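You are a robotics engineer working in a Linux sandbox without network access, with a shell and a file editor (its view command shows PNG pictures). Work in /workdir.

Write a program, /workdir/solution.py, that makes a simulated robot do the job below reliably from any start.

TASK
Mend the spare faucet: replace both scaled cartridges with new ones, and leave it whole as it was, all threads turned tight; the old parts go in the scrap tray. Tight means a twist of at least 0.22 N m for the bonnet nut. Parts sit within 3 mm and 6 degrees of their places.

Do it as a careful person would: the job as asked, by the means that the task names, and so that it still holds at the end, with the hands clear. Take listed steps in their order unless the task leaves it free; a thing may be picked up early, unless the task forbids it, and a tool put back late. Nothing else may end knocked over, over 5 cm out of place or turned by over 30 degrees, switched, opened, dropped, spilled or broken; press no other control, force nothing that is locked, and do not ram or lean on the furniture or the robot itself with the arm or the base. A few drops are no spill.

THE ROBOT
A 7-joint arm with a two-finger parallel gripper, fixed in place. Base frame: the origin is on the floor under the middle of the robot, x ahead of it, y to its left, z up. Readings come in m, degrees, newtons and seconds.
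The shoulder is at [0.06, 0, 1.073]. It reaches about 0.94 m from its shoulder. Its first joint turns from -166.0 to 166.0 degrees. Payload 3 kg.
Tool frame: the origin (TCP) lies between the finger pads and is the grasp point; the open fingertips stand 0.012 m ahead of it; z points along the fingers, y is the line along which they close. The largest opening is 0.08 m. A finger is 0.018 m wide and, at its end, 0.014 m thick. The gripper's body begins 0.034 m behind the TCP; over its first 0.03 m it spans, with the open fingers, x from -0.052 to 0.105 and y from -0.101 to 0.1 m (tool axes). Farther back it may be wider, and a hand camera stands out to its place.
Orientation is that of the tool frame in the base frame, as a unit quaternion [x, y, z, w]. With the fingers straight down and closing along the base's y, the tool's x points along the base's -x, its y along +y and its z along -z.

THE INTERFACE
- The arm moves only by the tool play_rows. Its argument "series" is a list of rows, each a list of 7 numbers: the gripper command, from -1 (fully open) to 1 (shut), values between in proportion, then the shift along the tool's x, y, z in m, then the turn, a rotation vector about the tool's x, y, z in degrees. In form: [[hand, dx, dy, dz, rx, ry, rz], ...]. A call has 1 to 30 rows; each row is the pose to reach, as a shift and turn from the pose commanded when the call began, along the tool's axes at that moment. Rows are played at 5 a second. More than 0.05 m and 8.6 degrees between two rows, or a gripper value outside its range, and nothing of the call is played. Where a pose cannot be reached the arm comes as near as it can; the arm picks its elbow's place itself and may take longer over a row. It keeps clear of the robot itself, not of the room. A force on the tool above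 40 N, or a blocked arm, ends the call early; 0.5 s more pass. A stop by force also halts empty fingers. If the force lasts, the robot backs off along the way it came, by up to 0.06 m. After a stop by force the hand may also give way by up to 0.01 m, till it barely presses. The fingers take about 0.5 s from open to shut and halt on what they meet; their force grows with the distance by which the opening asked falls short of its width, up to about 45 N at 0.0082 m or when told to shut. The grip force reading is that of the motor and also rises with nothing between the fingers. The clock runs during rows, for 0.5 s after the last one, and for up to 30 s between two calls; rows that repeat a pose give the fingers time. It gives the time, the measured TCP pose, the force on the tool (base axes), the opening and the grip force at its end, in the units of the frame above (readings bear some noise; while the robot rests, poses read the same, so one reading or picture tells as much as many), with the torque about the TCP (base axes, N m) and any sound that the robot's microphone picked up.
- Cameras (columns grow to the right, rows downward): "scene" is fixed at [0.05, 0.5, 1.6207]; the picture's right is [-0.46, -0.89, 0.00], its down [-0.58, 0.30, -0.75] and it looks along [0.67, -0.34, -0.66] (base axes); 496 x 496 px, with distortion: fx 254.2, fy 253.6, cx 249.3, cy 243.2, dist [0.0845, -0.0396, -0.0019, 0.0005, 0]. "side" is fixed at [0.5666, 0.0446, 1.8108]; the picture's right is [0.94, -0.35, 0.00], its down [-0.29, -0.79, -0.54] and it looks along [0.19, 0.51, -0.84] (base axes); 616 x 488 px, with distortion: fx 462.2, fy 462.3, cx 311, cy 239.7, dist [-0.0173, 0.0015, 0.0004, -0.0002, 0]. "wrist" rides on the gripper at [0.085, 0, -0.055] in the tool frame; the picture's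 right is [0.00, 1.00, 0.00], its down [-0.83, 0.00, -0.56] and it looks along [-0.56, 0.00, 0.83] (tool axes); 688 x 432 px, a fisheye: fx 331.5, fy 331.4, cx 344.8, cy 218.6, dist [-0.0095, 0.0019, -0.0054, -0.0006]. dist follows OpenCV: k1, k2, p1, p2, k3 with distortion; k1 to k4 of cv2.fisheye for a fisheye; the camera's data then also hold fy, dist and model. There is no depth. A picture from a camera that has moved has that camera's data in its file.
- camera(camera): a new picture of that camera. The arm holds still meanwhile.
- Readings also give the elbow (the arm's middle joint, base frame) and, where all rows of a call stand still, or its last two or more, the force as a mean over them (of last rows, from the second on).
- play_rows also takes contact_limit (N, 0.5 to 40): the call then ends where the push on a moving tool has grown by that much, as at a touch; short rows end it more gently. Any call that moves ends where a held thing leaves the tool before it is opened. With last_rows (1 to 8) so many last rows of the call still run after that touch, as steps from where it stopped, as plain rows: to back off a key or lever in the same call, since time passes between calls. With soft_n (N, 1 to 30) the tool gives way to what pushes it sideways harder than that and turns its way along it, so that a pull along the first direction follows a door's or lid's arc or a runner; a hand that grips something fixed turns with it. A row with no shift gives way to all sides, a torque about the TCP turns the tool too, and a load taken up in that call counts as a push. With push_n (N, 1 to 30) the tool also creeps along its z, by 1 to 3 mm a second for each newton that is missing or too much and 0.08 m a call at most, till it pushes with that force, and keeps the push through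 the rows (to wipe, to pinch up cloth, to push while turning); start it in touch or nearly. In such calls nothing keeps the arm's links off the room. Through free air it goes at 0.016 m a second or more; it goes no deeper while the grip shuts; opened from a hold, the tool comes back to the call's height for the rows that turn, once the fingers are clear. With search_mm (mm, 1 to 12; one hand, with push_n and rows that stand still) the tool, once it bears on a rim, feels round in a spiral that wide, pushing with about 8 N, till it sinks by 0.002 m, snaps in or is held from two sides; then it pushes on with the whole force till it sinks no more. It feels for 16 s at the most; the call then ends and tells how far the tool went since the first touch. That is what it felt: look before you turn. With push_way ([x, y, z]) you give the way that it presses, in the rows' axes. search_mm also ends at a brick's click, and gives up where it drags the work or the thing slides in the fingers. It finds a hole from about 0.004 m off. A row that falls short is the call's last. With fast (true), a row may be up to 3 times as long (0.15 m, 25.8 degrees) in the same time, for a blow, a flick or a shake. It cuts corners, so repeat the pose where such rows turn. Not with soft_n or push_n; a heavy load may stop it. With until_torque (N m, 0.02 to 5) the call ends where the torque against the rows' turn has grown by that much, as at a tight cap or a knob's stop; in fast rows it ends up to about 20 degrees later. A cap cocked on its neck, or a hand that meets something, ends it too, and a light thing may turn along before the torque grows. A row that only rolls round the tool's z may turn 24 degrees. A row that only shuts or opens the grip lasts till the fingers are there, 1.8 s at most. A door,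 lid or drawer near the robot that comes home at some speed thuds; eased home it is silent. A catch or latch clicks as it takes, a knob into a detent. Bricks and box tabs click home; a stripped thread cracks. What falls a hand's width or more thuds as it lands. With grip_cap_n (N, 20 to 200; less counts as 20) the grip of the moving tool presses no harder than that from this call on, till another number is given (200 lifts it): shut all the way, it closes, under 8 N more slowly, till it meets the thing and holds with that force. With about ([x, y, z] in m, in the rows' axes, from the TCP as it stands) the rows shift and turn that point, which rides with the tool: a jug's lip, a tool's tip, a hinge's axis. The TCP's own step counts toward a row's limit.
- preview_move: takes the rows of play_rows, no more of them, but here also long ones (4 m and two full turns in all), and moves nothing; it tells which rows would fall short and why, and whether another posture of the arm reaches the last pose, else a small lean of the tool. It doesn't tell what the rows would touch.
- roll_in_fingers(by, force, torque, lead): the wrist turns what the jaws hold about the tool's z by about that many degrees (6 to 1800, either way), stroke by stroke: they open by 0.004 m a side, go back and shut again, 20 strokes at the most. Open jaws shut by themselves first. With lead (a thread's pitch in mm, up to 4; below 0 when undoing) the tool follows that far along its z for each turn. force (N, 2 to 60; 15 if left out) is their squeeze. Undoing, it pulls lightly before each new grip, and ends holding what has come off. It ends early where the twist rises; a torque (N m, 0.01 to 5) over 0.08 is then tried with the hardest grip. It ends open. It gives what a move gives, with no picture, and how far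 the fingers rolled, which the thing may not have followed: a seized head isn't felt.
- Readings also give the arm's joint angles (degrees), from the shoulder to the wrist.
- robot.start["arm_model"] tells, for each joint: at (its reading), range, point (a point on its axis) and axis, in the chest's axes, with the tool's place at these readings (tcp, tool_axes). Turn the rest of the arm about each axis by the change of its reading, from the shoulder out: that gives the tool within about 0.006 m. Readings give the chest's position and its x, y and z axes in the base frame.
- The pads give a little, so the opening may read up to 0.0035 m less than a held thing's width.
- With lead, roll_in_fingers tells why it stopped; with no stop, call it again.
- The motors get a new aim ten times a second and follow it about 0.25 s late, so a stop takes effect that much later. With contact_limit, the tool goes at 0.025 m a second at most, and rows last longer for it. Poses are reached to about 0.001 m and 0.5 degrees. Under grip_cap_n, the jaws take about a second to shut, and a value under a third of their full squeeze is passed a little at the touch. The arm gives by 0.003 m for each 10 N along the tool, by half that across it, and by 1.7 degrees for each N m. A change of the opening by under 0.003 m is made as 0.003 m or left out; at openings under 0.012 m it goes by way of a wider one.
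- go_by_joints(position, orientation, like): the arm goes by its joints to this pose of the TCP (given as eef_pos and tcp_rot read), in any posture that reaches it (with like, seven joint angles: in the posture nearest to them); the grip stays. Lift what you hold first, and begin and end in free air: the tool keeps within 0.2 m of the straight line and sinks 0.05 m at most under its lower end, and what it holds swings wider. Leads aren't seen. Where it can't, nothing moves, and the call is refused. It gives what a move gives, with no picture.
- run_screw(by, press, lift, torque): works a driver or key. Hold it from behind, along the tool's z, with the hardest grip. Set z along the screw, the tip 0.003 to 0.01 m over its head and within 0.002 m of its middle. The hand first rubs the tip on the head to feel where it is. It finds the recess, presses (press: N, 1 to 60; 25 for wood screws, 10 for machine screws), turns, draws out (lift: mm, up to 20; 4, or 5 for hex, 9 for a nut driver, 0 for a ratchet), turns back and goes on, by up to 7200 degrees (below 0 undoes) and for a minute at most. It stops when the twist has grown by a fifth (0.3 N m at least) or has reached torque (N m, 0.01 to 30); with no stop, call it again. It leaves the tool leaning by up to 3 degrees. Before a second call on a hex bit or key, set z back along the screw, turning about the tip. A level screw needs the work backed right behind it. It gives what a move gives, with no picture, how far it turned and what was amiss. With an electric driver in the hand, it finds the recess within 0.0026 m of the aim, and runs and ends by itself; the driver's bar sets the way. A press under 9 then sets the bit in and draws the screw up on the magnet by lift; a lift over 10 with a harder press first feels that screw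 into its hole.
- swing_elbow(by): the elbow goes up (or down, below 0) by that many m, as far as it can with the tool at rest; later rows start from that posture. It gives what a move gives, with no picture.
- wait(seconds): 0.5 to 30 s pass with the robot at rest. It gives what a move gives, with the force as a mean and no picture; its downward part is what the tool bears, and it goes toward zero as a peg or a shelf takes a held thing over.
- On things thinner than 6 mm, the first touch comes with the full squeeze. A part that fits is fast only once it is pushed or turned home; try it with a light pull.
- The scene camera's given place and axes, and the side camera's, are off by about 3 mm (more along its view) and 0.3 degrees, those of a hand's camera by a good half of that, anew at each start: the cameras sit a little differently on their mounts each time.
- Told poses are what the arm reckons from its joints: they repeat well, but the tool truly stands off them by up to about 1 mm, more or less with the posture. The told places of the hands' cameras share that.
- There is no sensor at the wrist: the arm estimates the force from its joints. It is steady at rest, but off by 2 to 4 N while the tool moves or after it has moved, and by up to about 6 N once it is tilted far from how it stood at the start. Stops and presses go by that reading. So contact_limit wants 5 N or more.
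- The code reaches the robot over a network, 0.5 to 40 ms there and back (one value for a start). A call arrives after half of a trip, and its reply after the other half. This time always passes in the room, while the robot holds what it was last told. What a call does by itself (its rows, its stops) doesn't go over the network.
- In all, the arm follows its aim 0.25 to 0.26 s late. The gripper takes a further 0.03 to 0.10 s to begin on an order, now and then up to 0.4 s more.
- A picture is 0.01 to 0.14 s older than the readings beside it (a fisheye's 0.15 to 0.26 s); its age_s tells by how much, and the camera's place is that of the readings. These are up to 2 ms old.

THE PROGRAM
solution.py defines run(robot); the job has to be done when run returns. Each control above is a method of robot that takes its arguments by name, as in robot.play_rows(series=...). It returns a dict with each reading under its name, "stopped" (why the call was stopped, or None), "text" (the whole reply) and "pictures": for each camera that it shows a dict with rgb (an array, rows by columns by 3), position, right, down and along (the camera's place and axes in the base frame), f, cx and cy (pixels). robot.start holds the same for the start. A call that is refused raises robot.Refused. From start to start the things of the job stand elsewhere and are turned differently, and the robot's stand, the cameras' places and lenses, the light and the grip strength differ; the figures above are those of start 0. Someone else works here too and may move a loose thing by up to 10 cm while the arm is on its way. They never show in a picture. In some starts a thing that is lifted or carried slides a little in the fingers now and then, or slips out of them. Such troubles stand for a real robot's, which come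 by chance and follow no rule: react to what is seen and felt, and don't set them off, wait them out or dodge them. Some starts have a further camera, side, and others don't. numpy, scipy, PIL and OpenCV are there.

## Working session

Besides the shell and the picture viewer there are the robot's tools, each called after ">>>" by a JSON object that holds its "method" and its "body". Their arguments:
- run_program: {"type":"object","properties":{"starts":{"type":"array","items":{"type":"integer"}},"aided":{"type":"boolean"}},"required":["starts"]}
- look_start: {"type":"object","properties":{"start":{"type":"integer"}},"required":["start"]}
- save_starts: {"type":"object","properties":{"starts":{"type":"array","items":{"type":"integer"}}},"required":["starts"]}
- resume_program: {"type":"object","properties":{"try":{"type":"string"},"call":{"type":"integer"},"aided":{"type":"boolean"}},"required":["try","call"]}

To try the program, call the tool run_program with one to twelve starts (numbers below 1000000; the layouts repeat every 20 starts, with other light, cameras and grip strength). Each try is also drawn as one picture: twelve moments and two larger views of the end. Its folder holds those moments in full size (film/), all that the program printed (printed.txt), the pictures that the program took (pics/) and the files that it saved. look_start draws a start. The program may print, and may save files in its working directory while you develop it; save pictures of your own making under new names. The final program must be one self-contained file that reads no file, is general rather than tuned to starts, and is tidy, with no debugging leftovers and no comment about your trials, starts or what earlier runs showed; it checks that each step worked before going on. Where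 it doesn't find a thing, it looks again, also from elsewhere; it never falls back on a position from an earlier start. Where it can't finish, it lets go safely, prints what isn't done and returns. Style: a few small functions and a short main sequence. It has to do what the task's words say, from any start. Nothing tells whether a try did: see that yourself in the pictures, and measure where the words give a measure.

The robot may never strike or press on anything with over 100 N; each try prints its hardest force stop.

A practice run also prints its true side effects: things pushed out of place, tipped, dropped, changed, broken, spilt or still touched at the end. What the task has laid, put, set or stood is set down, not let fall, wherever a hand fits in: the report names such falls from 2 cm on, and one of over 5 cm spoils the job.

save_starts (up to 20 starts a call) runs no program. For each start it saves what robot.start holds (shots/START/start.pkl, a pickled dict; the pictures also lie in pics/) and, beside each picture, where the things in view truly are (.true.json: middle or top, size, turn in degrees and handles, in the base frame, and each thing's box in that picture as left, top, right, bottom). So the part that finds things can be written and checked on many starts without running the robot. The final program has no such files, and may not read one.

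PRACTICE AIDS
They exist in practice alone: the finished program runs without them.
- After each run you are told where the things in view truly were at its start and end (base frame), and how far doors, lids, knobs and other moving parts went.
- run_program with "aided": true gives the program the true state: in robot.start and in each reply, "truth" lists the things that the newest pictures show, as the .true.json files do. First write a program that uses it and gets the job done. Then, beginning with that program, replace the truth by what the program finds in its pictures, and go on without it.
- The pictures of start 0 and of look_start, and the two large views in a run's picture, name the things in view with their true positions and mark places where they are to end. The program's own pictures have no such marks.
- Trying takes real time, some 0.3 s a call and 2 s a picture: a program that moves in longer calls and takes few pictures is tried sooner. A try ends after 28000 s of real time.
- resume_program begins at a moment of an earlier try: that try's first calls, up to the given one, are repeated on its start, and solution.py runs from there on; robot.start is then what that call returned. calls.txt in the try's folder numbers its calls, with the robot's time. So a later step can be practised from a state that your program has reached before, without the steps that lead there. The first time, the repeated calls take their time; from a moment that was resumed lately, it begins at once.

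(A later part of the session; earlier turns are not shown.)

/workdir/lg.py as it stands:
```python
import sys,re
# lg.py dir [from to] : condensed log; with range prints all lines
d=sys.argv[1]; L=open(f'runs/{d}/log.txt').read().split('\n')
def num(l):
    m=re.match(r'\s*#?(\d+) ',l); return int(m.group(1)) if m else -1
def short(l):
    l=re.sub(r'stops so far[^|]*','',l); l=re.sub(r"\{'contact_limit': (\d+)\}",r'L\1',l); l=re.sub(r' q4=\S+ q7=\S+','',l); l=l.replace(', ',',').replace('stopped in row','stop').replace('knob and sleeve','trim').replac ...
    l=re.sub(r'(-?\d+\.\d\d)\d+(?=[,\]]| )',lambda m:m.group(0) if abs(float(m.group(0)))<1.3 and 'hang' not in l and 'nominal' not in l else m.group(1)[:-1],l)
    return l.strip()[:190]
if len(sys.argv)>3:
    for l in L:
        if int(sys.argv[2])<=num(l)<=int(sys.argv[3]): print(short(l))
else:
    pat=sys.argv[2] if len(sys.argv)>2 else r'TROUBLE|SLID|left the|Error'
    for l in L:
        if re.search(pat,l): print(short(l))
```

>>> {"method": "run_program", "body": {"starts": [421,423,424,425,426,427,428,430,438,440,442,449]}}

```text
start 421: the program ran to its end; ended at 849 s after 438 calls; force stops 1, the hardest at 40 N; side effects: none; picture: runs/039_start421/film.png
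truly, at the start (base frame, m): spare faucet middle [0.539, 0.362, 0.919], turned -99.0 degrees; brass cartridge middle [0.587, 0.596, 0.894], turned -35.0 degrees; trim sleeve middle [0.58, 0.432, 0.928], turned -99.0 degrees; brass cartridge middle [0.461, 0.533, 0.894], turned 79.0 degrees; trim sleeve middle [0.557, 0.283, 0.928], turned -99.0 degrees; hot knob middle [0.58, 0.432, 0.968], turned -99.0 degrees; cold knob middle [0.557, 0.283, 0.968], turned -99.0 degrees; scrap tray top [0.52, 0.154, 0.864], turned -88.0 degrees; scrap tray middle [0.52, 0.154, 0.872], turned -88.0 degrees; salt crock middle [0.768, 0.135, 0.898], turned -90.0 degrees
truly, at the end (base frame, m): spare faucet middle [0.539, 0.362, 0.919], turned -99.0 degrees; brass cartridge middle [0.557, 0.283, 0.94], turned -35.0 degrees; trim sleeve middle [0.581, 0.431, 0.928], turned -97.0 degrees; brass cartridge middle [0.581, 0.431, 0.94], turned 79.0 degrees; trim sleeve middle [0.556, 0.284, 0.928], turned -98.0 degrees; hot knob middle [0.58, 0.431, 0.968], turned -98.0 degrees; cold knob middle [0.557, 0.283, 0.968], turned -98.0 degrees; scaled cartridge middle [0.525, 0.153, 0.898], turned -39.0 degrees; scaled cartridge middle [0.488, 0.145, 0.898], turned -121.0 degrees; scrap tray top [0.52, 0.154, 0.864], turned -88.0 degrees; scrap tray middle [0.52, 0.154, 0.872], turned -88.0 degrees; glass blending bowl middle [0.767, 0.269, 0.885], turned -85.0 degrees; salt crock middle [0.768, 0.135, 0.898], turned -90.0 degrees; vitamin tablet middle [0.726, 0.474, 0.867], turned -90.0 degrees; tablet press middle [0.8, 0.38, 0.886], turned -90.0 degrees; cartridge holder middle [0.605, 0.545, 0.871], turned -90.0 degrees
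truly, parts that move: tablet press lever turns from 0 (shut) to 95 (open) degrees: 95 at the start, 95 to 95 on the way, 95 at the end; saturday morning lid turns from 0 (shut) to 110 (open) degrees: -0 at the start, -0 to -0 on the way, -0 at the end; friday morning lid turns from 0 (shut) to 110 (open) degrees: -0 at the start, -0 to -0 on the way, -0 at the end; thursday morning lid turns from 0 (shut) to 110 (open) degrees: -0 at the start, -0 to -0 on the way, -0 at the end; top right bench drawer slides from 0 (shut) to 359 (open) mm: 0 at the start, 0 to 0 on the way, 0 at the end; mirror dimmer turns from 0 (shut) to 120 (open) degrees: 0 at the start, 0 to 0 on the way, 0 at the end; wednesday morning lid turns from 0 (shut) to 110 (open) degrees: -0 at the start, -0 to -0 on the way, -0 at the end
Both cartridges are replaced.
cpu 112

start 423: the program ran to its end; ended at 978 s after 504 calls; force stops 0; side effects: none; picture: runs/039_start423/film.png
truly, at the start (base frame, m): spare faucet middle [0.478, 0.494, 0.919], turned -93.0 degrees; brass cartridge middle [0.408, 0.665, 0.894], turned -14.0 degrees; trim sleeve middle [0.512, 0.568, 0.928], turned -93.0 degrees; brass cartridge middle [0.624, 0.601, 0.894], turned -172.0 degrees; trim sleeve middle [0.504, 0.418, 0.928], turned -93.0 degrees; hot knob middle [0.512, 0.568, 0.968], turned -93.0 degrees; cold knob middle [0.504, 0.418, 0.968], turned -93.0 degrees; scrap tray top [0.467, 0.284, 0.864], turned -93.0 degrees; scrap tray middle [0.467, 0.284, 0.872], turned -93.0 degrees
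truly, at the end (base frame, m): spare faucet middle [0.479, 0.494, 0.919], turned -93.0 degrees; brass cartridge middle [0.505, 0.418, 0.94], turned -15.0 degrees; trim sleeve middle [0.512, 0.568, 0.928], turned -94.0 degrees; brass cartridge middle [0.513, 0.567, 0.94], turned -171.0 degrees; trim sleeve middle [0.505, 0.419, 0.928], turned -92.0 degrees; hot knob middle [0.512, 0.567, 0.968], turned -92.0 degrees; cold knob middle [0.504, 0.418, 0.968], turned -106.0 degrees; scaled cartridge middle [0.473, 0.281, 0.898], turned -48.0 degrees; scaled cartridge middle [0.434, 0.273, 0.898], turned -132.0 degrees; scrap tray top [0.467, 0.284, 0.864], turned -93.0 degrees; scrap tray middle [0.467, 0.284, 0.872], turned -93.0 degrees; glass blending bowl middle [0.712, 0.422, 0.885], turned -90.0 degrees; salt crock middle [0.718, 0.285, 0.898], turned -90.0 degrees; tablet press middle [0.75, 0.53, 0.886], turned -90.0 degrees; cartridge holder middle [0.555, 0.695, 0.871], turned -90.0 degrees; tablet press lever middle [0.843, 0.53, 1.017], turned to 95.0 degrees (shut 0.0, open 95.0)
truly, parts that move: saturday morning lid turns from 0 (shut) to 110 (open) degrees: -0 at the start, -0 to -0 on the way, -0 at the end; friday morning lid turns from 0 (shut) to 110 (open) degrees: -0 at the start, -0 to -0 on the way, -0 at the end; tablet press lever turns from 0 (shut) to 95 (open) degrees: 95 at the start, 95 to 95 on the way, 95 at the end; top right bench drawer slides from 0 (shut) to 359 (open) mm: 0 at the start, 0 to 0 on the way, 0 at the end; thursday morning lid turns from 0 (shut) to 110 (open) degrees: -0 at the start, -0 to -0 on the way, -0 at the end
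Trouble with the hot knob and sleeve: the hot knob and sleeve is stuck.
Both cartridges are replaced.
cpu 162

start 424: the program ran to its end; ended at 847 s after 422 calls; force stops 0; side effects: none; picture: runs/039_start424/film.png
truly, at the start (base frame, m): spare faucet middle [0.448, 0.453, 0.919], turned -86.0 degrees; brass cartridge middle [0.597, 0.581, 0.894], turned 54.0 degrees; trim sleeve middle [0.472, 0.53, 0.928], turned -86.0 degrees; brass cartridge middle [0.591, 0.5, 0.894], turned -52.0 degrees; trim sleeve middle [0.484, 0.381, 0.928], turned -86.0 degrees; hot knob middle [0.472, 0.53, 0.968], turned -86.0 degrees; cold knob middle [0.484, 0.381, 0.968], turned -86.0 degrees; scrap tray top [0.528, 0.232, 0.864], turned -85.0 degrees; scrap tray middle [0.528, 0.232, 0.872], turned -85.0 degrees; salt crock middle [0.718, 0.235, 0.898], turned -90.0 degrees; glass blending bowl middle [0.712, 0.372, 0.885], turned -90.0 degrees
truly, at the end (base frame, m): spare faucet middle [0.449, 0.453, 0.919], turned -86.0 degrees; brass cartridge middle [0.485, 0.38, 0.94], turned 53.0 degrees; trim sleeve middle [0.474, 0.531, 0.928], turned -84.0 degrees; brass cartridge middle [0.473, 0.53, 0.94], turned -53.0 degrees; trim sleeve middle [0.485, 0.381, 0.928], turned -86.0 degrees; hot knob middle [0.473, 0.53, 0.968], turned -85.0 degrees; cold knob middle [0.484, 0.38, 0.968], turned -86.0 degrees; scaled cartridge middle [0.526, 0.227, 0.898], turned -72.0 degrees; scaled cartridge middle [0.563, 0.25, 0.898], turned -89.0 degrees; scrap tray top [0.528, 0.232, 0.864], turned -85.0 degrees; scrap tray middle [0.528, 0.232, 0.872], turned -85.0 degrees; glass blending bowl middle [0.712, 0.372, 0.885], turned -90.0 degrees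; salt crock middle [0.718, 0.235, 0.898], turned -90.0 degrees; vitamin tablet middle [0.676, 0.574, 0.867], turned -90.0 degrees; cartridge holder middle [0.555, 0.645, 0.871], turned -90.0 degrees; tablet press middle [0.75, 0.48, 0.886], turned -90.0 degrees
truly, parts that move: saturday morning lid turns from 0 (shut) to 110 (open) degrees: -0 at the start, -0 to -0 on the way, -0 at the end; top right bench drawer slides from 0 (shut) to 359 (open) mm: 0 at the start, 0 to 0 on the way, 0 at the end; friday morning lid turns from 0 (shut) to 110 (open) degrees: -0 at the start, -0 to -0 on the way, -0 at the end
Both cartridges are replaced.
cpu 121

start 425: the program ran to its end; ended at 885 s after 454 calls; force stops 0; side effects: none; picture: runs/039_start425/film.png
truly, at the start (base frame, m): spare faucet middle [0.489, 0.4, 0.919], turned -93.0 degrees; brass cartridge middle [0.455, 0.56, 0.894], turned -65.0 degrees; trim sleeve middle [0.522, 0.474, 0.928], turned -93.0 degrees; brass cartridge middle [0.445, 0.624, 0.894], turned 36.0 degrees; trim sleeve middle [0.515, 0.324, 0.928], turned -93.0 degrees; hot knob middle [0.522, 0.474, 0.968], turned -93.0 degrees; cold knob middle [0.515, 0.324, 0.968], turned -93.0 degrees; scrap tray top [0.477, 0.185, 0.864], turned -102.0 degrees; scrap tray middle [0.477, 0.185, 0.872], turned -102.0 degrees; salt crock middle [0.718, 0.185, 0.898], turned -90.0 degrees; glass blending bowl middle [0.712, 0.322, 0.885], turned -90.0 degrees
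truly, at the end (base frame, m): spare faucet middle [0.489, 0.4, 0.919], turned -93.0 degrees; brass cartridge middle [0.522, 0.474, 0.94], turned -69.0 degrees; trim sleeve middle [0.523, 0.474, 0.928], turned -91.0 degrees; brass cartridge middle [0.515, 0.324, 0.94], turned 37.0 degrees; trim sleeve middle [0.515, 0.323, 0.928], turned -92.0 degrees; hot knob middle [0.522, 0.473, 0.968], turned -91.0 degrees; cold knob middle [0.515, 0.324, 0.968], turned -92.0 degrees; scaled cartridge middle [0.48, 0.182, 0.898], turned -59.0 degrees; scaled cartridge middle [0.443, 0.19, 0.898], turned 153.0 degrees; scrap tray top [0.477, 0.185, 0.864], turned -102.0 degrees; scrap tray middle [0.477, 0.185, 0.872], turned -102.0 degrees; glass blending bowl middle [0.712, 0.322, 0.885], turned -90.0 degrees; salt crock middle [0.718, 0.185, 0.898], turned -90.0 degrees; tablet press middle [0.75, 0.43, 0.886], turned -90.0 degrees; cartridge holder middle [0.555, 0.595, 0.871], turned -90.0 degrees; calcium tablet middle [0.704, 0.524, 0.867], turned -90.0 degrees
truly, parts that move: tablet press lever turns from 0 (shut) to 95 (open) degrees: 95 at the start, 95 to 95 on the way, 95 at the end; saturday morning lid turns from 0 (shut) to 110 (open) degrees: -0 at the start, -0 to -0 on the way, -0 at the end; friday morning lid turns from 0 (shut) to 110 (open) degrees: -0 at the start, -0 to -0 on the way, -0 at the end; thursday morning lid turns from 0 (shut) to 110 (open) degrees: -0 at the start, -0 to -0 on the way, -0 at the end; top right bench drawer slides from 0 (shut) to 359 (open) mm: 0 at the start, 0 to 0 on the way, 0 at the end; wednesday morning lid turns from 0 (shut) to 110 (open) degrees: -0 at the start, -0 to -0 on the way, -0 at the end
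Both cartridges are replaced.
cpu 128

start 426: the program ran to its end; ended at 819 s after 413 calls; force stops 0; side effects: none; picture: runs/039_start426/film.png
truly, at the start (base frame, m): spare faucet middle [0.535, 0.47, 0.919], turned -80.0 degrees; brass cartridge middle [0.667, 0.36, 0.894], turned 94.0 degrees; trim sleeve middle [0.551, 0.549, 0.928], turned -80.0 degrees; brass cartridge middle [0.607, 0.659, 0.9], turned -95.0 degrees; trim sleeve middle [0.576, 0.401, 0.928], turned -80.0 degrees; hot knob middle [0.551, 0.549, 0.968], turned -80.0 degrees; cold knob middle [0.576, 0.401, 0.968], turned -80.0 degrees; scrap tray top [0.555, 0.244, 0.864], turned -93.0 degrees
truly, at the end (base frame, m): spare faucet middle [0.535, 0.47, 0.919], turned -80.0 degrees; brass cartridge middle [0.577, 0.401, 0.94], turned 92.0 degrees; trim sleeve middle [0.552, 0.55, 0.928], turned -81.0 degrees; brass cartridge middle [0.551, 0.549, 0.94], turned -53.0 degrees; trim sleeve middle [0.577, 0.402, 0.928], turned -80.0 degrees; hot knob middle [0.551, 0.549, 0.968], turned -81.0 degrees; cold knob middle [0.577, 0.401, 0.968], turned -80.0 degrees; scaled cartridge middle [0.563, 0.243, 0.898], turned -63.0 degrees; scaled cartridge middle [0.518, 0.228, 0.898], turned -82.0 degrees; scrap tray top [0.555, 0.244, 0.864], turned -93.0 degrees; scrap tray middle [0.555, 0.244, 0.872], turned -93.0 degrees; glass blending bowl middle [0.762, 0.372, 0.885], turned -90.0 degrees; vitamin tablet middle [0.726, 0.574, 0.867], turned -90.0 degrees; salt crock middle [0.768, 0.235, 0.898], turned -90.0 degrees; tablet press middle [0.8, 0.48, 0.886], turned -90.0 degrees; calcium tablet middle [0.754, 0.574, 0.867], turned -90.0 degrees
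truly, parts that move: tablet press lever turns from 0 (shut) to 95 (open) degrees: 95 at the start, 95 to 95 on the way, 95 at the end; saturday morning lid turns from 0 (shut) to 110 (open) degrees: -0 at the start, -0 to -0 on the way, -0 at the end; friday morning lid turns from 0 (shut) to 110 (open) degrees: -0 at the start, -0 to -0 on the way, -0 at the end; top right bench drawer slides from 0 (shut) to 359 (open) mm: 0 at the start, 0 to 0 on the way, 0 at the end; thursday morning lid turns from 0 (shut) to 110 (open) degrees: -0 at the start, -0 to -0 on the way, -0 at the end; wednesday morning lid turns from 0 (shut) to 110 (open) degrees: -0 at the start, -0 to -0 on the way, -0 at the end
Both cartridges are replaced.
cpu 112

start 427: the program ran to its end; ended at 840 s after 418 calls; force stops 0; side effects: none; picture: runs/039_start427/film.png
truly, at the start (base frame, m): spare faucet middle [0.557, 0.305, 0.919], turned -96.0 degrees; brass cartridge middle [0.502, 0.469, 0.894], turned 90.0 degrees; trim sleeve middle [0.594, 0.377, 0.928], turned -96.0 degrees; brass cartridge middle [0.705, 0.179, 0.894], turned -73.0 degrees; trim sleeve middle [0.579, 0.228, 0.928], turned -96.0 degrees; hot knob middle [0.594, 0.377, 0.968], turned -96.0 degrees; cold knob middle [0.579, 0.228, 0.968], turned -96.0 degrees; scrap tray top [0.626, 0.087, 0.864], turned -86.0 degrees; scrap tray middle [0.626, 0.087, 0.872], turned -86.0 degrees; salt crock middle [0.818, 0.085, 0.898], turned -90.0 degrees
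truly, at the end (base frame, m): spare faucet middle [0.557, 0.306, 0.919], turned -96.0 degrees; brass cartridge middle [0.594, 0.378, 0.94], turned 90.0 degrees; trim sleeve middle [0.594, 0.379, 0.928], turned -98.0 degrees; brass cartridge middle [0.579, 0.228, 0.94], turned -74.0 degrees; trim sleeve middle [0.58, 0.229, 0.928], turned -95.0 degrees; hot knob middle [0.594, 0.378, 0.968], turned -98.0 degrees; cold knob middle [0.579, 0.228, 0.968], turned -95.0 degrees; scaled cartridge middle [0.63, 0.085, 0.898], turned -72.0 degrees; scaled cartridge middle [0.591, 0.077, 0.898], turned -148.0 degrees; scrap tray top [0.626, 0.087, 0.864], turned -86.0 degrees; scrap tray middle [0.626, 0.087, 0.872], turned -86.0 degrees; glass blending bowl middle [0.812, 0.222, 0.885], turned -90.0 degrees; salt crock middle [0.818, 0.085, 0.898], turned -90.0 degrees; vitamin tablet middle [0.776, 0.424, 0.867], turned -90.0 degrees; cartridge holder middle [0.655, 0.495, 0.871], turned -90.0 degrees; tablet press middle [0.85, 0.33, 0.886], turned -90.0 degrees
truly, parts that move: saturday morning lid turns from 0 (shut) to 110 (open) degrees: -0 at the start, -0 to -0 on the way, -0 at the end; friday morning lid turns from 0 (shut) to 110 (open) degrees: -0 at the start, -0 to -0 on the way, -0 at the end; thursday morning lid turns from 0 (shut) to 110 (open) degrees: -0 at the start, -0 to -0 on the way, -0 at the end; top right bench drawer slides from 0 (shut) to 359 (open) mm: 0 at the start, 0 to 0 on the way, 0 at the end
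Both cartridges are replaced.
cpu 124

start 428: the program ran to its end; ended at 866 s after 463 calls; force stops 0; side effects: none; picture: runs/039_start428/film.png
truly, at the start (base frame, m): spare faucet middle [0.498, 0.506, 0.919], turned -107.0 degrees; brass cartridge middle [0.469, 0.694, 0.894], turned 10.0 degrees; trim sleeve middle [0.549, 0.569, 0.928], turned -107.0 degrees; brass cartridge middle [0.421, 0.735, 0.894], turned -73.0 degrees; trim sleeve middle [0.504, 0.426, 0.928], turned -107.0 degrees; hot knob middle [0.549, 0.569, 0.968], turned -107.0 degrees; cold knob middle [0.504, 0.426, 0.968], turned -107.0 degrees; scrap tray top [0.529, 0.273, 0.864], turned -93.0 degrees; scrap tray middle [0.529, 0.273, 0.872], turned -93.0 degrees
truly, at the end (base frame, m): spare faucet middle [0.499, 0.505, 0.919], turned -107.0 degrees; brass cartridge middle [0.55, 0.568, 0.94], turned 8.0 degrees; trim sleeve middle [0.551, 0.568, 0.928], turned -108.0 degrees; brass cartridge middle [0.505, 0.424, 0.94], turned -75.0 degrees; trim sleeve middle [0.505, 0.424, 0.928], turned -110.0 degrees; hot knob middle [0.549, 0.568, 0.968], turned -108.0 degrees; cold knob middle [0.505, 0.424, 0.968], turned -106.0 degrees; scaled cartridge middle [0.532, 0.265, 0.898], turned -77.0 degrees; scaled cartridge middle [0.496, 0.272, 0.898], turned -156.0 degrees; scrap tray top [0.529, 0.273, 0.864], turned -93.0 degrees; scrap tray middle [0.529, 0.273, 0.872], turned -93.0 degrees; glass blending bowl middle [0.712, 0.422, 0.885], turned -90.0 degrees; salt crock middle [0.718, 0.285, 0.898], turned -90.0 degrees; vitamin tablet middle [0.676, 0.624, 0.867], turned -90.0 degrees; tablet press middle [0.75, 0.53, 0.886], turned -90.0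 degrees; cartridge holder middle [0.555, 0.695, 0.871], turned -90.0 degrees
truly, parts that move: tablet press lever turns from 0 (shut) to 95 (open) degrees: 95 at the start, 95 to 95 on the way, 95 at the end; saturday morning lid turns from 0 (shut) to 110 (open) degrees: -0 at the start, -0 to -0 on the way, -0 at the end; top right bench drawer slides from 0 (shut) to 359 (open) mm: 0 at the start, 0 to 0 on the way, 0 at the end; mirror dimmer turns from 0 (shut) to 120 (open) degrees: 0 at the start, 0 to 0 on the way, 0 at the end; friday morning lid turns from 0 (shut) to 110 (open) degrees: -0 at the start, -0 to -0 on the way, -0 at the end; thursday morning lid turns from 0 (shut) to 110 (open) degrees: -0 at the start, -0 to -0 on the way, -0 at the end; wednesday morning lid turns from 0 (shut) to 110 (open) degrees: -0 at the start, -0 to -0 on the way, -0 at the end
Both cartridges are replaced.
cpu 113

start 430: the program ran to its end; ended at 1098 s after 551 calls; force stops 1, the hardest at 40 N; side effects: none; picture: runs/039_start430/film.png
truly, at the start (base frame, m): spare faucet middle [0.563, 0.466, 0.919], turned -93.0 degrees; brass cartridge middle [0.705, 0.362, 0.894], turned -147.0 degrees; trim sleeve middle [0.597, 0.539, 0.928], turned -93.0 degrees; brass cartridge middle [0.683, 0.527, 0.894], turned -95.0 degrees; trim sleeve middle [0.589, 0.389, 0.928], turned -93.0 degrees; hot knob middle [0.598, 0.539, 0.968], turned -93.0 degrees; cold knob middle [0.589, 0.389, 0.968], turned -93.0 degrees; scrap tray top [0.651, 0.235, 0.864], turned -97.0 degrees; scrap tray middle [0.651, 0.235, 0.872], turned -97.0 degrees
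truly, at the end (base frame, m): spare faucet middle [0.564, 0.466, 0.919], turned -94.0 degrees; brass cartridge middle [0.589, 0.389, 0.94], turned -148.0 degrees; trim sleeve middle [0.599, 0.539, 0.928], turned -93.0 degrees; brass cartridge middle [0.598, 0.539, 0.94], turned -98.0 degrees; trim sleeve middle [0.589, 0.39, 0.928], turned -89.0 degrees; hot knob middle [0.598, 0.539, 0.968], turned -94.0 degrees; cold knob middle [0.589, 0.389, 0.968], turned -84.0 degrees; scaled cartridge middle [0.652, 0.235, 0.898], turned -76.0 degrees; scaled cartridge middle [0.607, 0.22, 0.898], turned -139.0 degrees; scrap tray top [0.651, 0.235, 0.864], turned -97.0 degrees; scrap tray middle [0.651, 0.235, 0.872], turned -97.0 degrees; glass blending bowl middle [0.812, 0.372, 0.885], turned -90.0 degrees; salt crock middle [0.818, 0.235, 0.898], turned -90.0 degrees; cartridge holder middle [0.655, 0.645, 0.871], turned -90.0 degrees; tablet press middle [0.85, 0.48, 0.886], turned -90.0 degrees; tablet dish middle [0.79, 0.6, 0.868], turned -90.0 degrees
truly, parts that move: top right bench drawer slides from 0 (shut) to 359 (open) mm: 0 at the start, 0 to 0 on the way, 0 at the end; saturday morning lid turns from 0 (shut) to 110 (open) degrees: -0 at the start, -0 to -0 on the way, -0 at the end; friday morning lid turns from 0 (shut) to 110 (open) degrees: -0 at the start, -0 to -0 on the way, -0 at the end
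Trouble with the bonnet nut: the part slipped out of the fingers.
Trouble with the new cartridge: the hand was held up on its way.
Both cartridges are replaced.
cpu 251

start 438: the program ran to its end; ended at 926 s after 457 calls; force stops 0; side effects: none; picture: runs/039_start438/film.png
truly, at the start (base frame, m): spare faucet middle [0.475, 0.342, 0.919], turned -91.0 degrees; brass cartridge middle [0.439, 0.527, 0.894], turned 126.0 degrees; trim sleeve middle [0.506, 0.417, 0.928], turned -91.0 degrees; brass cartridge middle [0.623, 0.443, 0.894], turned -165.0 degrees; trim sleeve middle [0.503, 0.267, 0.928], turned -91.0 degrees; hot knob middle [0.506, 0.417, 0.968], turned -91.0 degrees; cold knob middle [0.503, 0.267, 0.968], turned -91.0 degrees; scrap tray top [0.47, 0.13, 0.864], turned -80.0 degrees; scrap tray middle [0.47, 0.13, 0.872], turned -80.0 degrees; cartridge holder middle [0.555, 0.545, 0.871], turned -90.0 degrees; glass blending bowl middle [0.712, 0.272, 0.885], turned -90.0 degrees; vitamin tablet middle [0.676, 0.474, 0.867], turned -90.0 degrees; vitamin tablet middle [0.676, 0.502, 0.867], turned -90.0 degrees; salt crock middle [0.718, 0.135, 0.898], turned -90.0 degrees
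truly, at the end (base frame, m): spare faucet middle [0.475, 0.343, 0.919], turned -91.0 degrees; brass cartridge middle [0.503, 0.268, 0.94], turned 125.0 degrees; trim sleeve middle [0.506, 0.418, 0.928], turned -91.0 degrees; brass cartridge middle [0.506, 0.417, 0.94], turned -165.0 degrees; trim sleeve middle [0.503, 0.268, 0.928], turned -100.0 degrees; hot knob middle [0.506, 0.417, 0.968], turned -91.0 degrees; cold knob middle [0.502, 0.267, 0.968], turned -88.0 degrees; scaled cartridge middle [0.472, 0.129, 0.898], turned -44.0 degrees; scaled cartridge middle [0.443, 0.108, 0.898], turned -95.0 degrees; scrap tray top [0.47, 0.13, 0.864], turned -80.0 degrees; scrap tray middle [0.47, 0.13, 0.872], turned -80.0 degrees; glass blending bowl middle [0.716, 0.271, 0.885], turned -88.0 degrees; salt crock middle [0.718, 0.135, 0.898], turned -90.0 degrees; vitamin tablet middle [0.676, 0.474, 0.867], turned -90.0 degrees; tablet press middle [0.75, 0.38, 0.886], turned -90.0 degrees; cartridge holder middle [0.555, 0.545, 0.871], turned -90.0 degrees
truly, parts that move: tablet press lever turns from 0 (shut) to 95 (open) degrees: 95 at the start, 95 to 95 on the way, 95 at the end; saturday morning lid turns from 0 (shut) to 110 (open) degrees: -0 at the start, -0 to -0 on the way, -0 at the end; friday morning lid turns from 0 (shut) to 110 (open) degrees: -0 at the start, -0 to -0 on the way, -0 at the end; top right bench drawer slides from 0 (shut) to 359 (open) mm: 0 at the start, 0 to 0 on the way, 0 at the end; thursday morning lid turns from 0 (shut) to 110 (open) degrees: -0 at the start, -0 to -0 on the way, -0 at the end; wednesday morning lid turns from 0 (shut) to 110 (open) degrees: -0 at the start, -0 to -0 on the way, -0 at the end; mirror dimmer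 turns from 0 (shut) to 120 (open) degrees: 0 at the start, 0 to 0 on the way, 0 at the end
Trouble with the bonnet nut: the bonnet nut is not where it was.
Both cartridges are replaced.
cpu 173

start 440: the program ran to its end; ended at 934 s after 468 calls; force stops 0; side effects: none; picture: runs/039_start440/film.png
truly, at the start (base frame, m): spare faucet middle [0.606, 0.457, 0.919], turned -86.0 degrees; brass cartridge middle [0.648, 0.632, 0.9], turned -70.0 degrees; trim sleeve middle [0.63, 0.534, 0.928], turned -86.0 degrees; brass cartridge middle [0.701, 0.651, 0.9], turned -70.0 degrees; trim sleeve middle [0.641, 0.385, 0.928], turned -86.0 degrees; hot knob middle [0.63, 0.534, 0.968], turned -86.0 degrees; cold knob middle [0.641, 0.385, 0.968], turned -86.0 degrees; scrap tray top [0.636, 0.237, 0.864], turned -103.0 degrees
truly, at the end (base frame, m): spare faucet middle [0.605, 0.457, 0.919], turned -86.0 degrees; brass cartridge middle [0.64, 0.385, 0.94], turned -72.0 degrees; trim sleeve middle [0.629, 0.535, 0.928], turned -85.0 degrees; brass cartridge middle [0.63, 0.534, 0.94], turned -70.0 degrees; trim sleeve middle [0.64, 0.386, 0.928], turned -85.0 degrees; hot knob middle [0.629, 0.534, 0.968], turned -85.0 degrees; cold knob middle [0.641, 0.385, 0.968], turned -85.0 degrees; scaled cartridge middle [0.645, 0.235, 0.898], turned -84.0 degrees; scaled cartridge middle [0.608, 0.257, 0.898], turned -48.0 degrees; scrap tray top [0.636, 0.237, 0.864], turned -103.0 degrees; scrap tray middle [0.636, 0.237, 0.872], turned -103.0 degrees; glass blending bowl middle [0.812, 0.372, 0.885], turned -90.0 degrees; salt crock middle [0.818, 0.235, 0.898], turned -90.0 degrees; vitamin tablet middle [0.776, 0.574, 0.867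], turned -90.0 degrees; tablet press middle [0.85, 0.48, 0.886], turned -90.0 degrees; tablet press lever middle [0.943, 0.48, 1.017], turned to 95.0 degrees (shut 0.0, open 95.0)
truly, parts that move: tablet press lever turns from 0 (shut) to 95 (open) degrees: 95 at the start, 95 to 95 on the way, 95 at the end; saturday morning lid turns from 0 (shut) to 110 (open) degrees: -0 at the start, -0 to -0 on the way, -0 at the end; top right bench drawer slides from 0 (shut) to 359 (open) mm: 0 at the start, 0 to 0 on the way, 0 at the end; friday morning lid turns from 0 (shut) to 110 (open) degrees: -0 at the start, -0 to -0 on the way, -0 at the end; thursday morning lid turns from 0 (shut) to 110 (open) degrees: -0 at the start, -0 to -0 on the way, -0 at the end
Both cartridges are replaced.
cpu 120

start 442: the program ran to its end; ended at 847 s after 430 calls; force stops 0; side effects: none; picture: runs/039_start442/film.png
truly, at the start (base frame, m): spare faucet middle [0.459, 0.497, 0.919], turned -95.0 degrees; brass cartridge middle [0.58, 0.725, 0.894], turned 117.0 degrees; trim sleeve middle [0.495, 0.569, 0.928], turned -95.0 degrees; brass cartridge middle [0.351, 0.663, 0.894], turned 19.0 degrees; trim sleeve middle [0.481, 0.42, 0.928], turned -95.0 degrees; hot knob middle [0.495, 0.569, 0.968], turned -95.0 degrees; cold knob middle [0.481, 0.42, 0.968], turned -95.0 degrees; scrap tray top [0.478, 0.272, 0.864], turned -92.0 degrees; scrap tray middle [0.478, 0.272, 0.872], turned -92.0 degrees; salt crock middle [0.668, 0.285, 0.898], turned -90.0 degrees; glass blending bowl middle [0.662, 0.422, 0.885], turned -90.0 degrees
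truly, at the end (base frame, m): spare faucet middle [0.458, 0.497, 0.919], turned -95.0 degrees; trim sleeve middle [0.496, 0.569, 0.928], turned -96.0 degrees; brass cartridge middle [0.495, 0.57, 0.94], turned 17.0 degrees; trim sleeve middle [0.481, 0.421, 0.928], turned -95.0 degrees; hot knob middle [0.495, 0.569, 0.968], turned -96.0 degrees; cold knob middle [0.481, 0.42, 0.968], turned -94.0 degrees; scaled cartridge middle [0.473, 0.265, 0.898], turned -46.0 degrees; scaled cartridge middle [0.511, 0.258, 0.898], turned -173.0 degrees; scrap tray top [0.478, 0.272, 0.864], turned -92.0 degrees; scrap tray middle [0.478, 0.272, 0.872], turned -92.0 degrees; glass blending bowl middle [0.662, 0.422, 0.885], turned -90.0 degrees; salt crock middle [0.668, 0.285, 0.898], turned -90.0 degrees; tablet press middle [0.7, 0.53, 0.886], turned -90.0 degrees; vitamin tablet middle [0.626, 0.624, 0.867], turned -90.0 degrees; tablet press lever middle [0.793, 0.53, 1.017], turned to 95.0 degrees (shut 0.0, open 95.0); calcium tablet middle [0.654, 0.624, 0.867], turned -90.0 degrees
truly, parts that move: tablet press lever turns from 0 (shut) to 95 (open) degrees: 95 at the start, 95 to 95 on the way, 95 at the end; saturday morning lid turns from 0 (shut) to 110 (open) degrees: -0 at the start, -0 to -0 on the way, -0 at the end; top right bench drawer slides from 0 (shut) to 359 (open) mm: 0 at the start, 0 to 0 on the way, 0 at the end; friday morning lid turns from 0 (shut) to 110 (open) degrees: -0 at the start, -0 to -0 on the way, -0 at the end; thursday morning lid turns from 0 (shut) to 110 (open) degrees: -0 at the start, -0 to -0 on the way, -0 at the end; wednesday morning lid turns from 0 (shut) to 110 (open) degrees: -0 at the start, -0 to -0 on the way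, -0 at the end
Both cartridges are replaced.
cpu 118

start 449: the program ran to its end; ended at 889 s after 459 calls; force stops 0; side effects: none; picture: runs/039_start449/film.png
truly, at the start (base frame, m): spare faucet middle [0.518, 0.367, 0.919], turned -86.0 degrees; brass cartridge middle [0.546, 0.557, 0.9], turned -66.0 degrees; trim sleeve middle [0.543, 0.443, 0.928], turned -86.0 degrees; brass cartridge middle [0.441, 0.585, 0.894], turned 159.0 degrees; trim sleeve middle [0.553, 0.294, 0.928], turned -86.0 degrees; hot knob middle [0.543, 0.443, 0.968], turned -86.0 degrees; cold knob middle [0.553, 0.294, 0.968], turned -86.0 degrees; scrap tray top [0.51, 0.157, 0.864], turned -82.0 degrees; scrap tray middle [0.51, 0.157, 0.872], turned -82.0 degrees
truly, at the end (base frame, m): spare faucet middle [0.518, 0.367, 0.919], turned -87.0 degrees; brass cartridge middle [0.544, 0.444, 0.94], turned -67.0 degrees; trim sleeve middle [0.545, 0.444, 0.928], turned -87.0 degrees; brass cartridge middle [0.552, 0.294, 0.94], turned 159.0 degrees; trim sleeve middle [0.553, 0.295, 0.928], turned -86.0 degrees; hot knob middle [0.544, 0.443, 0.968], turned -109.0 degrees; cold knob middle [0.552, 0.294, 0.968], turned -87.0 degrees; scaled cartridge middle [0.509, 0.153, 0.898], turned -1.0 degrees; scaled cartridge middle [0.547, 0.175, 0.898], turned -88.0 degrees; scrap tray top [0.51, 0.157, 0.864], turned -82.0 degrees; scrap tray middle [0.51, 0.157, 0.872], turned -82.0 degrees; glass blending bowl middle [0.712, 0.272, 0.885], turned -90.0 degrees; salt crock middle [0.718, 0.135, 0.898], turned -90.0 degrees; vitamin tablet middle [0.676, 0.474, 0.867], turned -90.0 degrees; tablet press middle [0.75, 0.38, 0.886], turned -90.0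 degrees; tablet press lever middle [0.843, 0.38, 1.017], turned to 95.0 degrees (shut 0.0, open 95.0)
truly, parts that move: tablet press lever turns from 0 (shut) to 95 (open) degrees: 95 at the start, 95 to 95 on the way, 95 at the end; saturday morning lid turns from 0 (shut) to 110 (open) degrees: -0 at the start, -0 to -0 on the way, -0 at the end; friday morning lid turns from 0 (shut) to 110 (open) degrees: -0 at the start, -0 to -0 on the way, -0 at the end; top right bench drawer slides from 0 (shut) to 359 (open) mm: 0 at the start, 0 to 0 on the way, 0 at the end; thursday morning lid turns from 0 (shut) to 110 (open) degrees: -0 at the start, -0 to -0 on the way, -0 at the end; wednesday morning lid turns from 0 (shut) to 110 (open) degrees: -0 at the start, -0 to -0 on the way, -0 at the end
Both cartridges are replaced.
cpu 114
```

```bash
cd /workdir; for r in 421 423 430 438 449; do echo == $r; python3 lg.py 039_start$r 'TROUBLE|SLID|left the|Error|40 N|force on the tool|found' | cut -c1-220; done; echo; python3 lg.py 039_start442 'top |turned' | cut -c1-100; grep -h "tight" runs/039*/log.txt | sed 's/.*wind//' | cut -c1-150 | head -30
```

```text
== 421
151 [305.2] push n=25 L30 p=[0.5807,0.4308,0.986] yaw=53.0 lean=-0.6 F=[-0.8,-0.4,2.9] Mz=0.1 w=0.0 gf=0.0 stop 18: the force on the tool passed its limit at 40 N (the readings are from afte
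#250 [490] SLID
== 423
#39 [77] TROUBLE lift hot trim the hot trim is stuck
#66 [115] found hot trim [0.5116,0.5665,0.9058,0.0,0.0,0.6239]
#79 [172] SLID
== 430
162 [330.7] lift bonnet nut n=3  p=[0.7035,0.4525,0.9174] yaw=149.7 lean=0.0 F=[-0.7,2.3,-1.1] Mz=-0.11 w=0.0 gf=21.5 stop 3: the held thing left the tool; the commanded pose is now the meas
#162 [331] TROUBLE lift bonnet nut the part slipped out of the fingers
#190 [376] found bonnet nut [0.6986,0.4471,0.8595,149.7,0.0,1.021] [0.697,0.447,0.8617,0.0,0.0,0.9954] [0.6957,0.447,0.8629,0.0,180.0,0.7215] [0.6927,0.4477,0.861,348.0,90.0,0.5754]
393 [780.7] push n=2  p=[0.589,0.3887,0.9865] yaw=44.3 lean=0.1 F=[-2.2,0.9,1.3] Mz=-0.11 w=0.0 gf=0.1 stop 2: the force on the tool passed its limit at 40 N (the readings are from after the
#393 [781] TROUBLE push the hand was held up on its way
#420 [822] found new [0.5899,0.3899,0.9049,0.0,0.0,0.2941] [0.7088,0.4215,0.8666,269.25,90.0,0.2509] [0.7148,0.4512,0.864,72.75,90.0,0.2283] [0.7002,0.4538,0.8674,119.25,90.0,0.2074]
== 438
#353 [708] TROUBLE grasp bonnet nut the bonnet nut is not where it was
#380 [738] found bonnet nut [0.6063,0.2642,0.8615,0.0,0.0,0.8462] [0.606,0.2645,0.863,0.0,180.0,0.661] [0.6068,0.2645,0.8551,357.0,90.0,0.4799] [0.6043,0.2625,0.8607,219.75,90.0,0.4266]
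== 449
#118 [234] SLID
#318 [635] SLID

#149 [302] top new 0.0
#201 [414] turned 1090.4 [-0.03,-0.18,0.15]
#225 [455] top hot trim -0.0004
#346 [689] top new 0.0003
#406 [803] turned 1106.7 [0.02,-0.1,0.15]
#429 [844] top cold trim -0.0003
 0.07 [0.34, 0.29, 0.16, 0.22, 0.21, 0.07, 0.05, 0.11, 0.31, 0.35, 0.33, 0.52] tight
 0.03 [0.21, 0.38, 0.4, 0.2, 0.18, 0.25, 0.26, 0.1, 0.01, 0.09, 0.25, 0.53, 0.56] tight
 0.05 [0.01, 0.14, 0.12, 0.41, 0.32, 0.38, 0.48] tight
 0.065 [0.265, 0.305, 0.185, 0.225, 0.315, 0.225, 0.225, 0.015, -0.085, 0.085, 0.315, 0.425, 0.565] tight
 -0.015 [0.405, 0.425] tight
 -0.025 [0.395, 0.455] tight
 -0.015 [0.095, 0.145, 0.345, 0.355, 0.475] tight
 0.0 [0.5, 0.63] tight
 0.005 [0.285, 0.405, 0.295, 0.465, 0.535] tight
 -0.03 [0.5, 0.38] tight
 -0.03 [0.46, 0.5] tight
 0.025 [0.345, 0.425, 0.455] tight
 -0.07 [0.38, 0.36, 0.53] tight
 0.01 [0.49, 0.47] tight
 0.01 [0.44, 0.26, 0.28, 0.29, 0.18, 0.19, 0.19, 0.14, 0.08, 0.09, 0.04, -0.15, 0.25, 0.4, 0.54] tight
 0.06 [0.44, 0.46] tight
 0.025 [0.225, 0.215, 0.255, 0.415, 0.435] tight
 0.025 [0.415, 0.505] tight
 0.015 [0.345, 0.155, 0.175, 0.185, 0.095, 0.045, 0.295, 0.345, 0.345, 0.425, 0.445] tight
 -0.04 [0.11, 0.11, 0.1, 0.23, 0.16, 0.21, 0.15, -0.02, 0.23, 0.39, 0.42] tight
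 0.15 [0.42, 0.31, 0.49, 0.42] tight
 0.175 [0.255, 0.215, 0.305, 0.305, 0.115, 0.115, 0.185, 0.145, -0.055, 0.085, 0.375, 0.515] tight
 0.11 [0.28, 0.15, -0.02, -0.04, 0.07, 0.24, 0.33, 0.52] tight
 0.11 [0.39, 0.18, 0.11, 0.05, 0.48, 0.26, 0.12, 0.13, 0.06, 0.12, 0.49, 0.45] tight
```

```bash
cd /workdir; python3 lg.py 039_start421 144 152 | cut -c1-200; echo; python3 lg.py 039_start430 384 393 | cut -c1-200; echo; python3 lg.py 039_start423 34 40 | cut -c1-200;  python3 lg.py 039_start423 67 82 | cut -c1-200; echo;  python3 lg.py 039_start438 'spot bonnet|set bonnet|grasp bonnet|see bonnet|gap' | cut -c1-200 | tail -28
```

```text
144 [294.6] push n=1  p=[0.5803,0.4312,0.9625] yaw=53.0 lean=-0.6 F=[0.1,-0.5,0.3] Mz=0.19 w=0.021 gf=0.1
145 [296.0] push n=4  p=[0.5803,0.4302,0.9937] yaw=53.0 lean=-0.5 F=[0.1,-0.1,0.7] Mz=0.11 w=0.021 gf=0.0
146 [296.9] push n=2  p=[0.5797,0.4315,1.0019] yaw=53.0 lean=-0.6 F=[0.2,0.5,0.1] Mz=0.07 w=0.021 gf=0.0
147 [297.8] push n=1  p=[0.5797,0.4315,1.0018] yaw=53.0 lean=-0.5 F=[0.2,0.4,0.1] Mz=0.07 w=0.0 gf=23.0
148 [298.7] push n=2 L12 p=[0.5808,0.4312,0.9978] yaw=53.0 lean=-0.1 F=[0.3,-0.9,0.4] Mz=0.1 w=0.0 gf=23.5
149 [299.6] push n=2 L12 p=[0.5802,0.4302,0.998] yaw=53.0 lean=-0.1 F=[0.3,-0.4,-0.2] Mz=0.12 w=0.0 gf=23.0
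150 [301.1] push n=3 L6 p=[0.5807,0.4306,0.986] yaw=53.0 lean=-0.1 F=[-0.5,-1.4,2.4] Mz=0.18 w=0.0 gf=23.9 stop 2: TOUCH
151 [305.2] push n=25 L30 p=[0.5807,0.4308,0.986] yaw=53.0 lean=-0.6 F=[-0.8,-0.4,2.9] Mz=0.1 w=0.0 gf=0.0 stop 18: the force on the tool passed its limit at 40 N (the readings are from afte
152 [306.1] push n=2  p=[0.5805,0.4307,1.0014] yaw=53.0 lean=-0.1 F=[0.6,0.5,0.5] Mz=0.11 w=0.0 gf=0.1
#152 [306] top new 0.0002
#152 [306] grip bonnet nut [0.675,0.2725,0.8858,159.4,0.0] 4 part [0.675,0.2725,0.8598,159.4,0.0]

384 [768.2] push n=25 L22 p=[0.5888,0.3893,0.9621] yaw=44.3 lean=0.0 F=[-6.1,-2.9,15.2] Mz=0.08 w=0.0079 gf=28.8
385 [769.5] push n=1  p=[0.5887,0.3893,0.9621] yaw=44.3 lean=0.0 F=[-1.7,0.8,-0.7] Mz=0.08 w=0.0209 gf=0.1
386 [770.9] push n=4  p=[0.5892,0.3894,0.9931] yaw=44.3 lean=0.0 F=[-1.4,0.5,-2.3] Mz=-0.07 w=0.0209 gf=0.1
387 [771.8] push n=2  p=[0.5886,0.3888,1.0019] yaw=44.3 lean=0.1 F=[-3.2,1.6,-2.4] Mz=0.01 w=0.0209 gf=0.1
388 [772.5] push n=1  p=[0.5886,0.3888,1.0018] yaw=44.3 lean=0.2 F=[-3.3,1.6,-2.5] Mz=0.0 w=0.0 gf=22.0
389 [773.4] push n=2 L12 p=[0.589,0.3895,0.9981] yaw=44.3 lean=0.0 F=[-2.9,2.1,0.0] Mz=0.08 w=0.0 gf=22.4
390 [774.4] push n=2 L12 p=[0.5887,0.3884,0.9971] yaw=44.3 lean=0.0 F=[-3.2,2.3,-1.3] Mz=0.08 w=0.0 gf=21.9
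391 [775.8] push n=3 L6 p=[0.5889,0.3887,0.9863] yaw=44.3 lean=0.0 F=[-2.0,0.7,-1.2] Mz=0.03 w=0.0 gf=21.3 stop 2: TOUCH
392 [779.9] push n=25 L30 p=[0.5893,0.3886,0.9863] yaw=44.3 lean=-0.0 F=[-2.9,-0.6,3.8] Mz=-0.09 w=0.0 gf=21.6 stop 18: TOUCH
393 [780.7] push n=2  p=[0.589,0.3887,0.9865] yaw=44.3 lean=0.1 F=[-2.2,0.9,1.3] Mz=-0.11 w=0.0 gf=0.1 stop 2: the force on the tool passed its limit at 40 N (the readings are from after the
#393 [781] TROUBLE push the hand was held up on its way

#34 [69] see hot trim [0.5114,0.5668,0.9052,0.0,0.0] moved [-0.1875,0.0] match 0.7427
35 [70.5] grasp hot trim n=2 L12 p=[0.5117,0.5671,1.0016] yaw=51.6 lean=-0.3 F=[0.3,-0.5,-0.1] Mz=0.09 w=0.0604 gf=0.0
36 [73.6] grasp hot trim n=6 L8 p=[0.5114,0.5668,0.9529] yaw=51.6 lean=-0.3 F=[1.0,0.3,-1.1] Mz=0.14 w=0.0604 gf=0.1
37 [75.0] grasp hot trim n=1  p=[0.5114,0.5668,0.9529] yaw=51.6 lean=-0.3 F=[1.0,0.2,-1.0] Mz=0.13 w=0.0471 gf=28.3
38 [76.2] lift hot trim n=2 L35 p=[0.5111,0.5653,0.9568] yaw=51.4 lean=0.3 F=[0.1,-3.0,-17.6] Mz=-0.02 w=0.0471 gf=29.0
39 [77.2] lift hot trim n=2 L25 p=[0.5118,0.5686,0.9623] yaw=51.4 lean=-0.5 F=[2.2,-0.6,1.1] Mz=-0.06 w=0.0471 gf=29.6 heard: pop
#39 [77] TROUBLE lift hot trim the hot trim is stuck
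40 [78.1] recover n=1  p=[0.512,0.5687,0.9611] yaw=51.4 lean=-0.5 F=[3.0,-0.8,1.7] Mz=0.05 w=0.06 gf=0.0
67 [145.6] grasp hot trim n=1  p=[0.4789,0.4621,1.0798] yaw=132.4 lean=-0.6 F=[1.7,0.5,0.5] Mz=0.38 w=0.06 gf=0.0
68 [147.9] grasp hot trim n=8  p=[0.512,0.5667,1.0094] yaw=81.2 lean=0.5 F=[0.2,0.9,1.6] Mz=0.1 w=0.06 gf=0.1
#69 [148] see hot trim [0.5119,0.567,0.9052,0.0,0.0] moved [0.25,0.5] match 0.5255
70 [149.4] grasp hot trim n=2 L12 p=[0.512,0.5666,1.0017] yaw=81.2 lean=-0.0 F=[1.7,1.8,3.0] Mz=0.08 w=0.06 gf=0.0
71 [150.3] grasp hot trim n=2 L12 p=[0.5121,0.5675,1.0013] yaw=81.9 lean=0.1 F=[1.5,1.1,1.6] Mz=0.08 w=0.06 gf=0.0
72 [153.4] grasp hot trim n=6 L8 p=[0.5112,0.5674,0.9532] yaw=81.4 lean=-0.0 F=[-0.1,-1.7,1.7] Mz=0.0 w=0.06 gf=0.1
73 [154.9] grasp hot trim n=1  p=[0.5116,0.5673,0.9535] yaw=81.4 lean=-0.1 F=[0.4,-2.3,4.5] Mz=0.12 w=0.0471 gf=28.8
74 [156.1] lift hot trim n=2 L35 p=[0.5115,0.5669,0.9649] yaw=81.4 lean=-0.4 F=[0.7,1.0,-0.2] Mz=-0.12 w=0.0471 gf=28.8
75 [157.8] lift hot trim n=6  p=[0.512,0.5671,1.0363] yaw=81.4 lean=-0.0 F=[0.6,-0.1,-0.7] Mz=-0.04 w=0.0471 gf=28.7
#76 [158] nominal [0.2,-0.0,9.9] -0.1
#76 [158] hang hot trim [0.3,1.25,-0.25] 0.3984
#76 [158] spot hot trim [0.6225,0.43,0.8592,186.4,-0.1373] room 5 t0
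77 [170.0] set hot trim n=22  p=[0.6216,0.4306,0.9546] yaw=-173.6 lean=-0.2 F=[3.2,-0.5,0.8] Mz=0.16 w=0.0471 gf=29.1
78 [171.5] set hot trim n=5  p=[0.6216,0.4291,0.9412] yaw=-173.6 lean=-0.2 F=[1.2,-0.3,0.7] Mz=-0.03 w=0.0471 gf=29.3
#79 [172] nominal [0.2,-0.0,9.9] -0.1
#79 [172] hang hot trim [-0.0,1.8,-0.3] 0.4131
#79 [172] SLID
80 [172.9] set hot trim n=2 L12 p=[0.6223,0.4307,0.9292] yaw=-173.6 lean=0.0 F=[2.3,-1.0,0.9] Mz=0.19 w=0.0471 gf=29.4
81 [173.8] set hot trim n=2 L12 p=[0.6222,0.43,0.9288] yaw=-173.6 lean=-0.2 F=[2.7,-0.8,0.4] Mz=-0.08 w=0.0471 gf=29.1
82 [176.0] set hot trim n=6 L5 p=[0.6229,0.4301,0.9076] yaw=-173.6 lean=-0.1 F=[2.2,-1.0,1.2] Mz=0.14 w=0.0471 gf=29.3 stop 4: TOUCH
#82 [176] gap [0.6452,0.1275,-1.7]

289 [593.4] set bonnet nut n=22  p=[0.6147,0.3172,0.9184] yaw=-173.1 lean=0.1 F=[-0.8,-0.3,2.7] Mz=0.0 w=0.0352 gf=35.4
290 [594.7] set bonnet nut n=4  p=[0.6146,0.3172,0.9194] yaw=-172.5 lean=0.5 F=[1.1,0.3,0.5] Mz=-0.02 w=0.0352 gf=34.8
292 [596.0] set bonnet nut n=2 L12 p=[0.6152,0.3175,0.9068] yaw=-173.1 lean=0.5 F=[-0.9,0.3,1.5] Mz=0.1 w=0.0352 gf=35.1
293 [598.2] set bonnet nut n=6 L5 p=[0.6151,0.3177,0.8863] yaw=-173.1 lean=0.5 F=[-0.2,2.2,2.6] Mz=0.08 w=0.035 gf=35.3 stop 5: TOUCH
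#293 [598] gap [0.1958,0.2119,0.5]
294 [599.1] set bonnet nut n=1  p=[0.6152,0.3177,0.8862] yaw=-173.1 lean=0.1 F=[-0.4,2.1,2.7] Mz=0.09 w=0.048 gf=0.1
295 [600.2] set bonnet nut n=3  p=[0.6154,0.317,0.9153] yaw=-173.1 lean=0.3 F=[1.0,1.3,1.6] Mz=-0.06 w=0.048 gf=0.1
#316 [643] gap [0.1578,-0.2381,-0.3]
#336 [677] gap [0.6716,-0.1131,12.1]
347 [697.0] grasp bonnet nut n=1  p=[0.5017,0.2667,1.0023] yaw=69.3 lean=0.3 F=[0.1,0.5,1.6] Mz=-0.06 w=0.048 gf=0.1
348 [702.3] grasp bonnet nut n=22  p=[0.6152,0.3179,0.9756] yaw=-173.2 lean=0.2 F=[0.5,1.5,1.7] Mz=0.05 w=0.048 gf=0.0
349 [704.0] grasp bonnet nut n=6  p=[0.6152,0.3172,0.9148] yaw=-173.2 lean=-0.1 F=[1.0,2.0,2.3] Mz=0.01 w=0.048 gf=0.0
#350 [704] see bonnet nut [0.6049,0.3029,0.86,186.8,0.0] moved [-10.0,-14.6] match 0.1936
351 [706.0] grasp bonnet nut n=1  p=[0.6152,0.3172,0.9148] yaw=-173.2 lean=-0.1 F=[0.9,2.1,2.4] Mz=0.01 w=0.048 gf=0.0
352 [707.8] grasp bonnet nut n=6  p=[0.6045,0.3028,0.9153] yaw=151.8 lean=0.1 F=[3.3,1.9,0.0] Mz=-0.01 w=0.048 gf=0.0
#353 [708] see bonnet nut [0.6123,0.3008,0.86,186.8,0.0] moved [7.3,-2.0] match 0.1514
#353 [708] TROUBLE grasp bonnet nut the bonnet nut is not where it was
381 [769.3] grasp bonnet nut n=1  p=[0.4745,0.3108,1.0785] yaw=133.6 lean=0.0 F=[1.5,1.2,2.0] Mz=0.0 w=0.048 gf=0.1
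382 [774.6] grasp bonnet nut n=22  p=[0.5865,0.271,0.9654] yaw=-28.8 lean=0.0 F=[0.9,1.7,3.0] Mz=0.0 w=0.048 gf=0.1
383 [777.5] grasp bonnet nut n=12  p=[0.6055,0.2636,0.915] yaw=-58.0 lean=-0.0 F=[1.0,0.4,2.6] Mz=0.12 w=0.048 gf=0.0
#384 [778] see bonnet nut [0.6077,0.2634,0.86,0.0,0.0] moved [1.4,-0.875] match 0.8628
385 [778.7] grasp bonnet nut n=2 L12 p=[0.6083,0.2639,0.9072] yaw=-58.0 lean=-0.0 F=[2.3,-0.3,1.6] Mz=0.07 w=0.048 gf=0.0
386 [779.6] grasp bonnet nut n=2 L12 p=[0.6075,0.2635,0.9071] yaw=-58.0 lean=0.0 F=[0.6,0.1,3.3] Mz=0.01 w=0.048 gf=0.0
387 [781.6] grasp bonnet nut n=5 L8 p=[0.6077,0.2632,0.8854] yaw=-58.5 lean=0.0 F=[0.0,0.3,2.8] Mz=0.12 w=0.048 gf=0.1
388 [782.5] grasp bonnet nut n=1  p=[0.6077,0.2632,0.8854] yaw=-58.5 lean=0.0 F=[0.2,0.4,2.7] Mz=0.11 w=0.0343 gf=34.8
#398 [802] gap [-0.5081,0.8225,5.7]
#446 [905] see bonnet nut [0.5021,0.2676,0.918,128.6,0.0] moved [0.0,0.375] match 0.6646
#448 [911] gap [0.0818,-0.117,-0.1]
```

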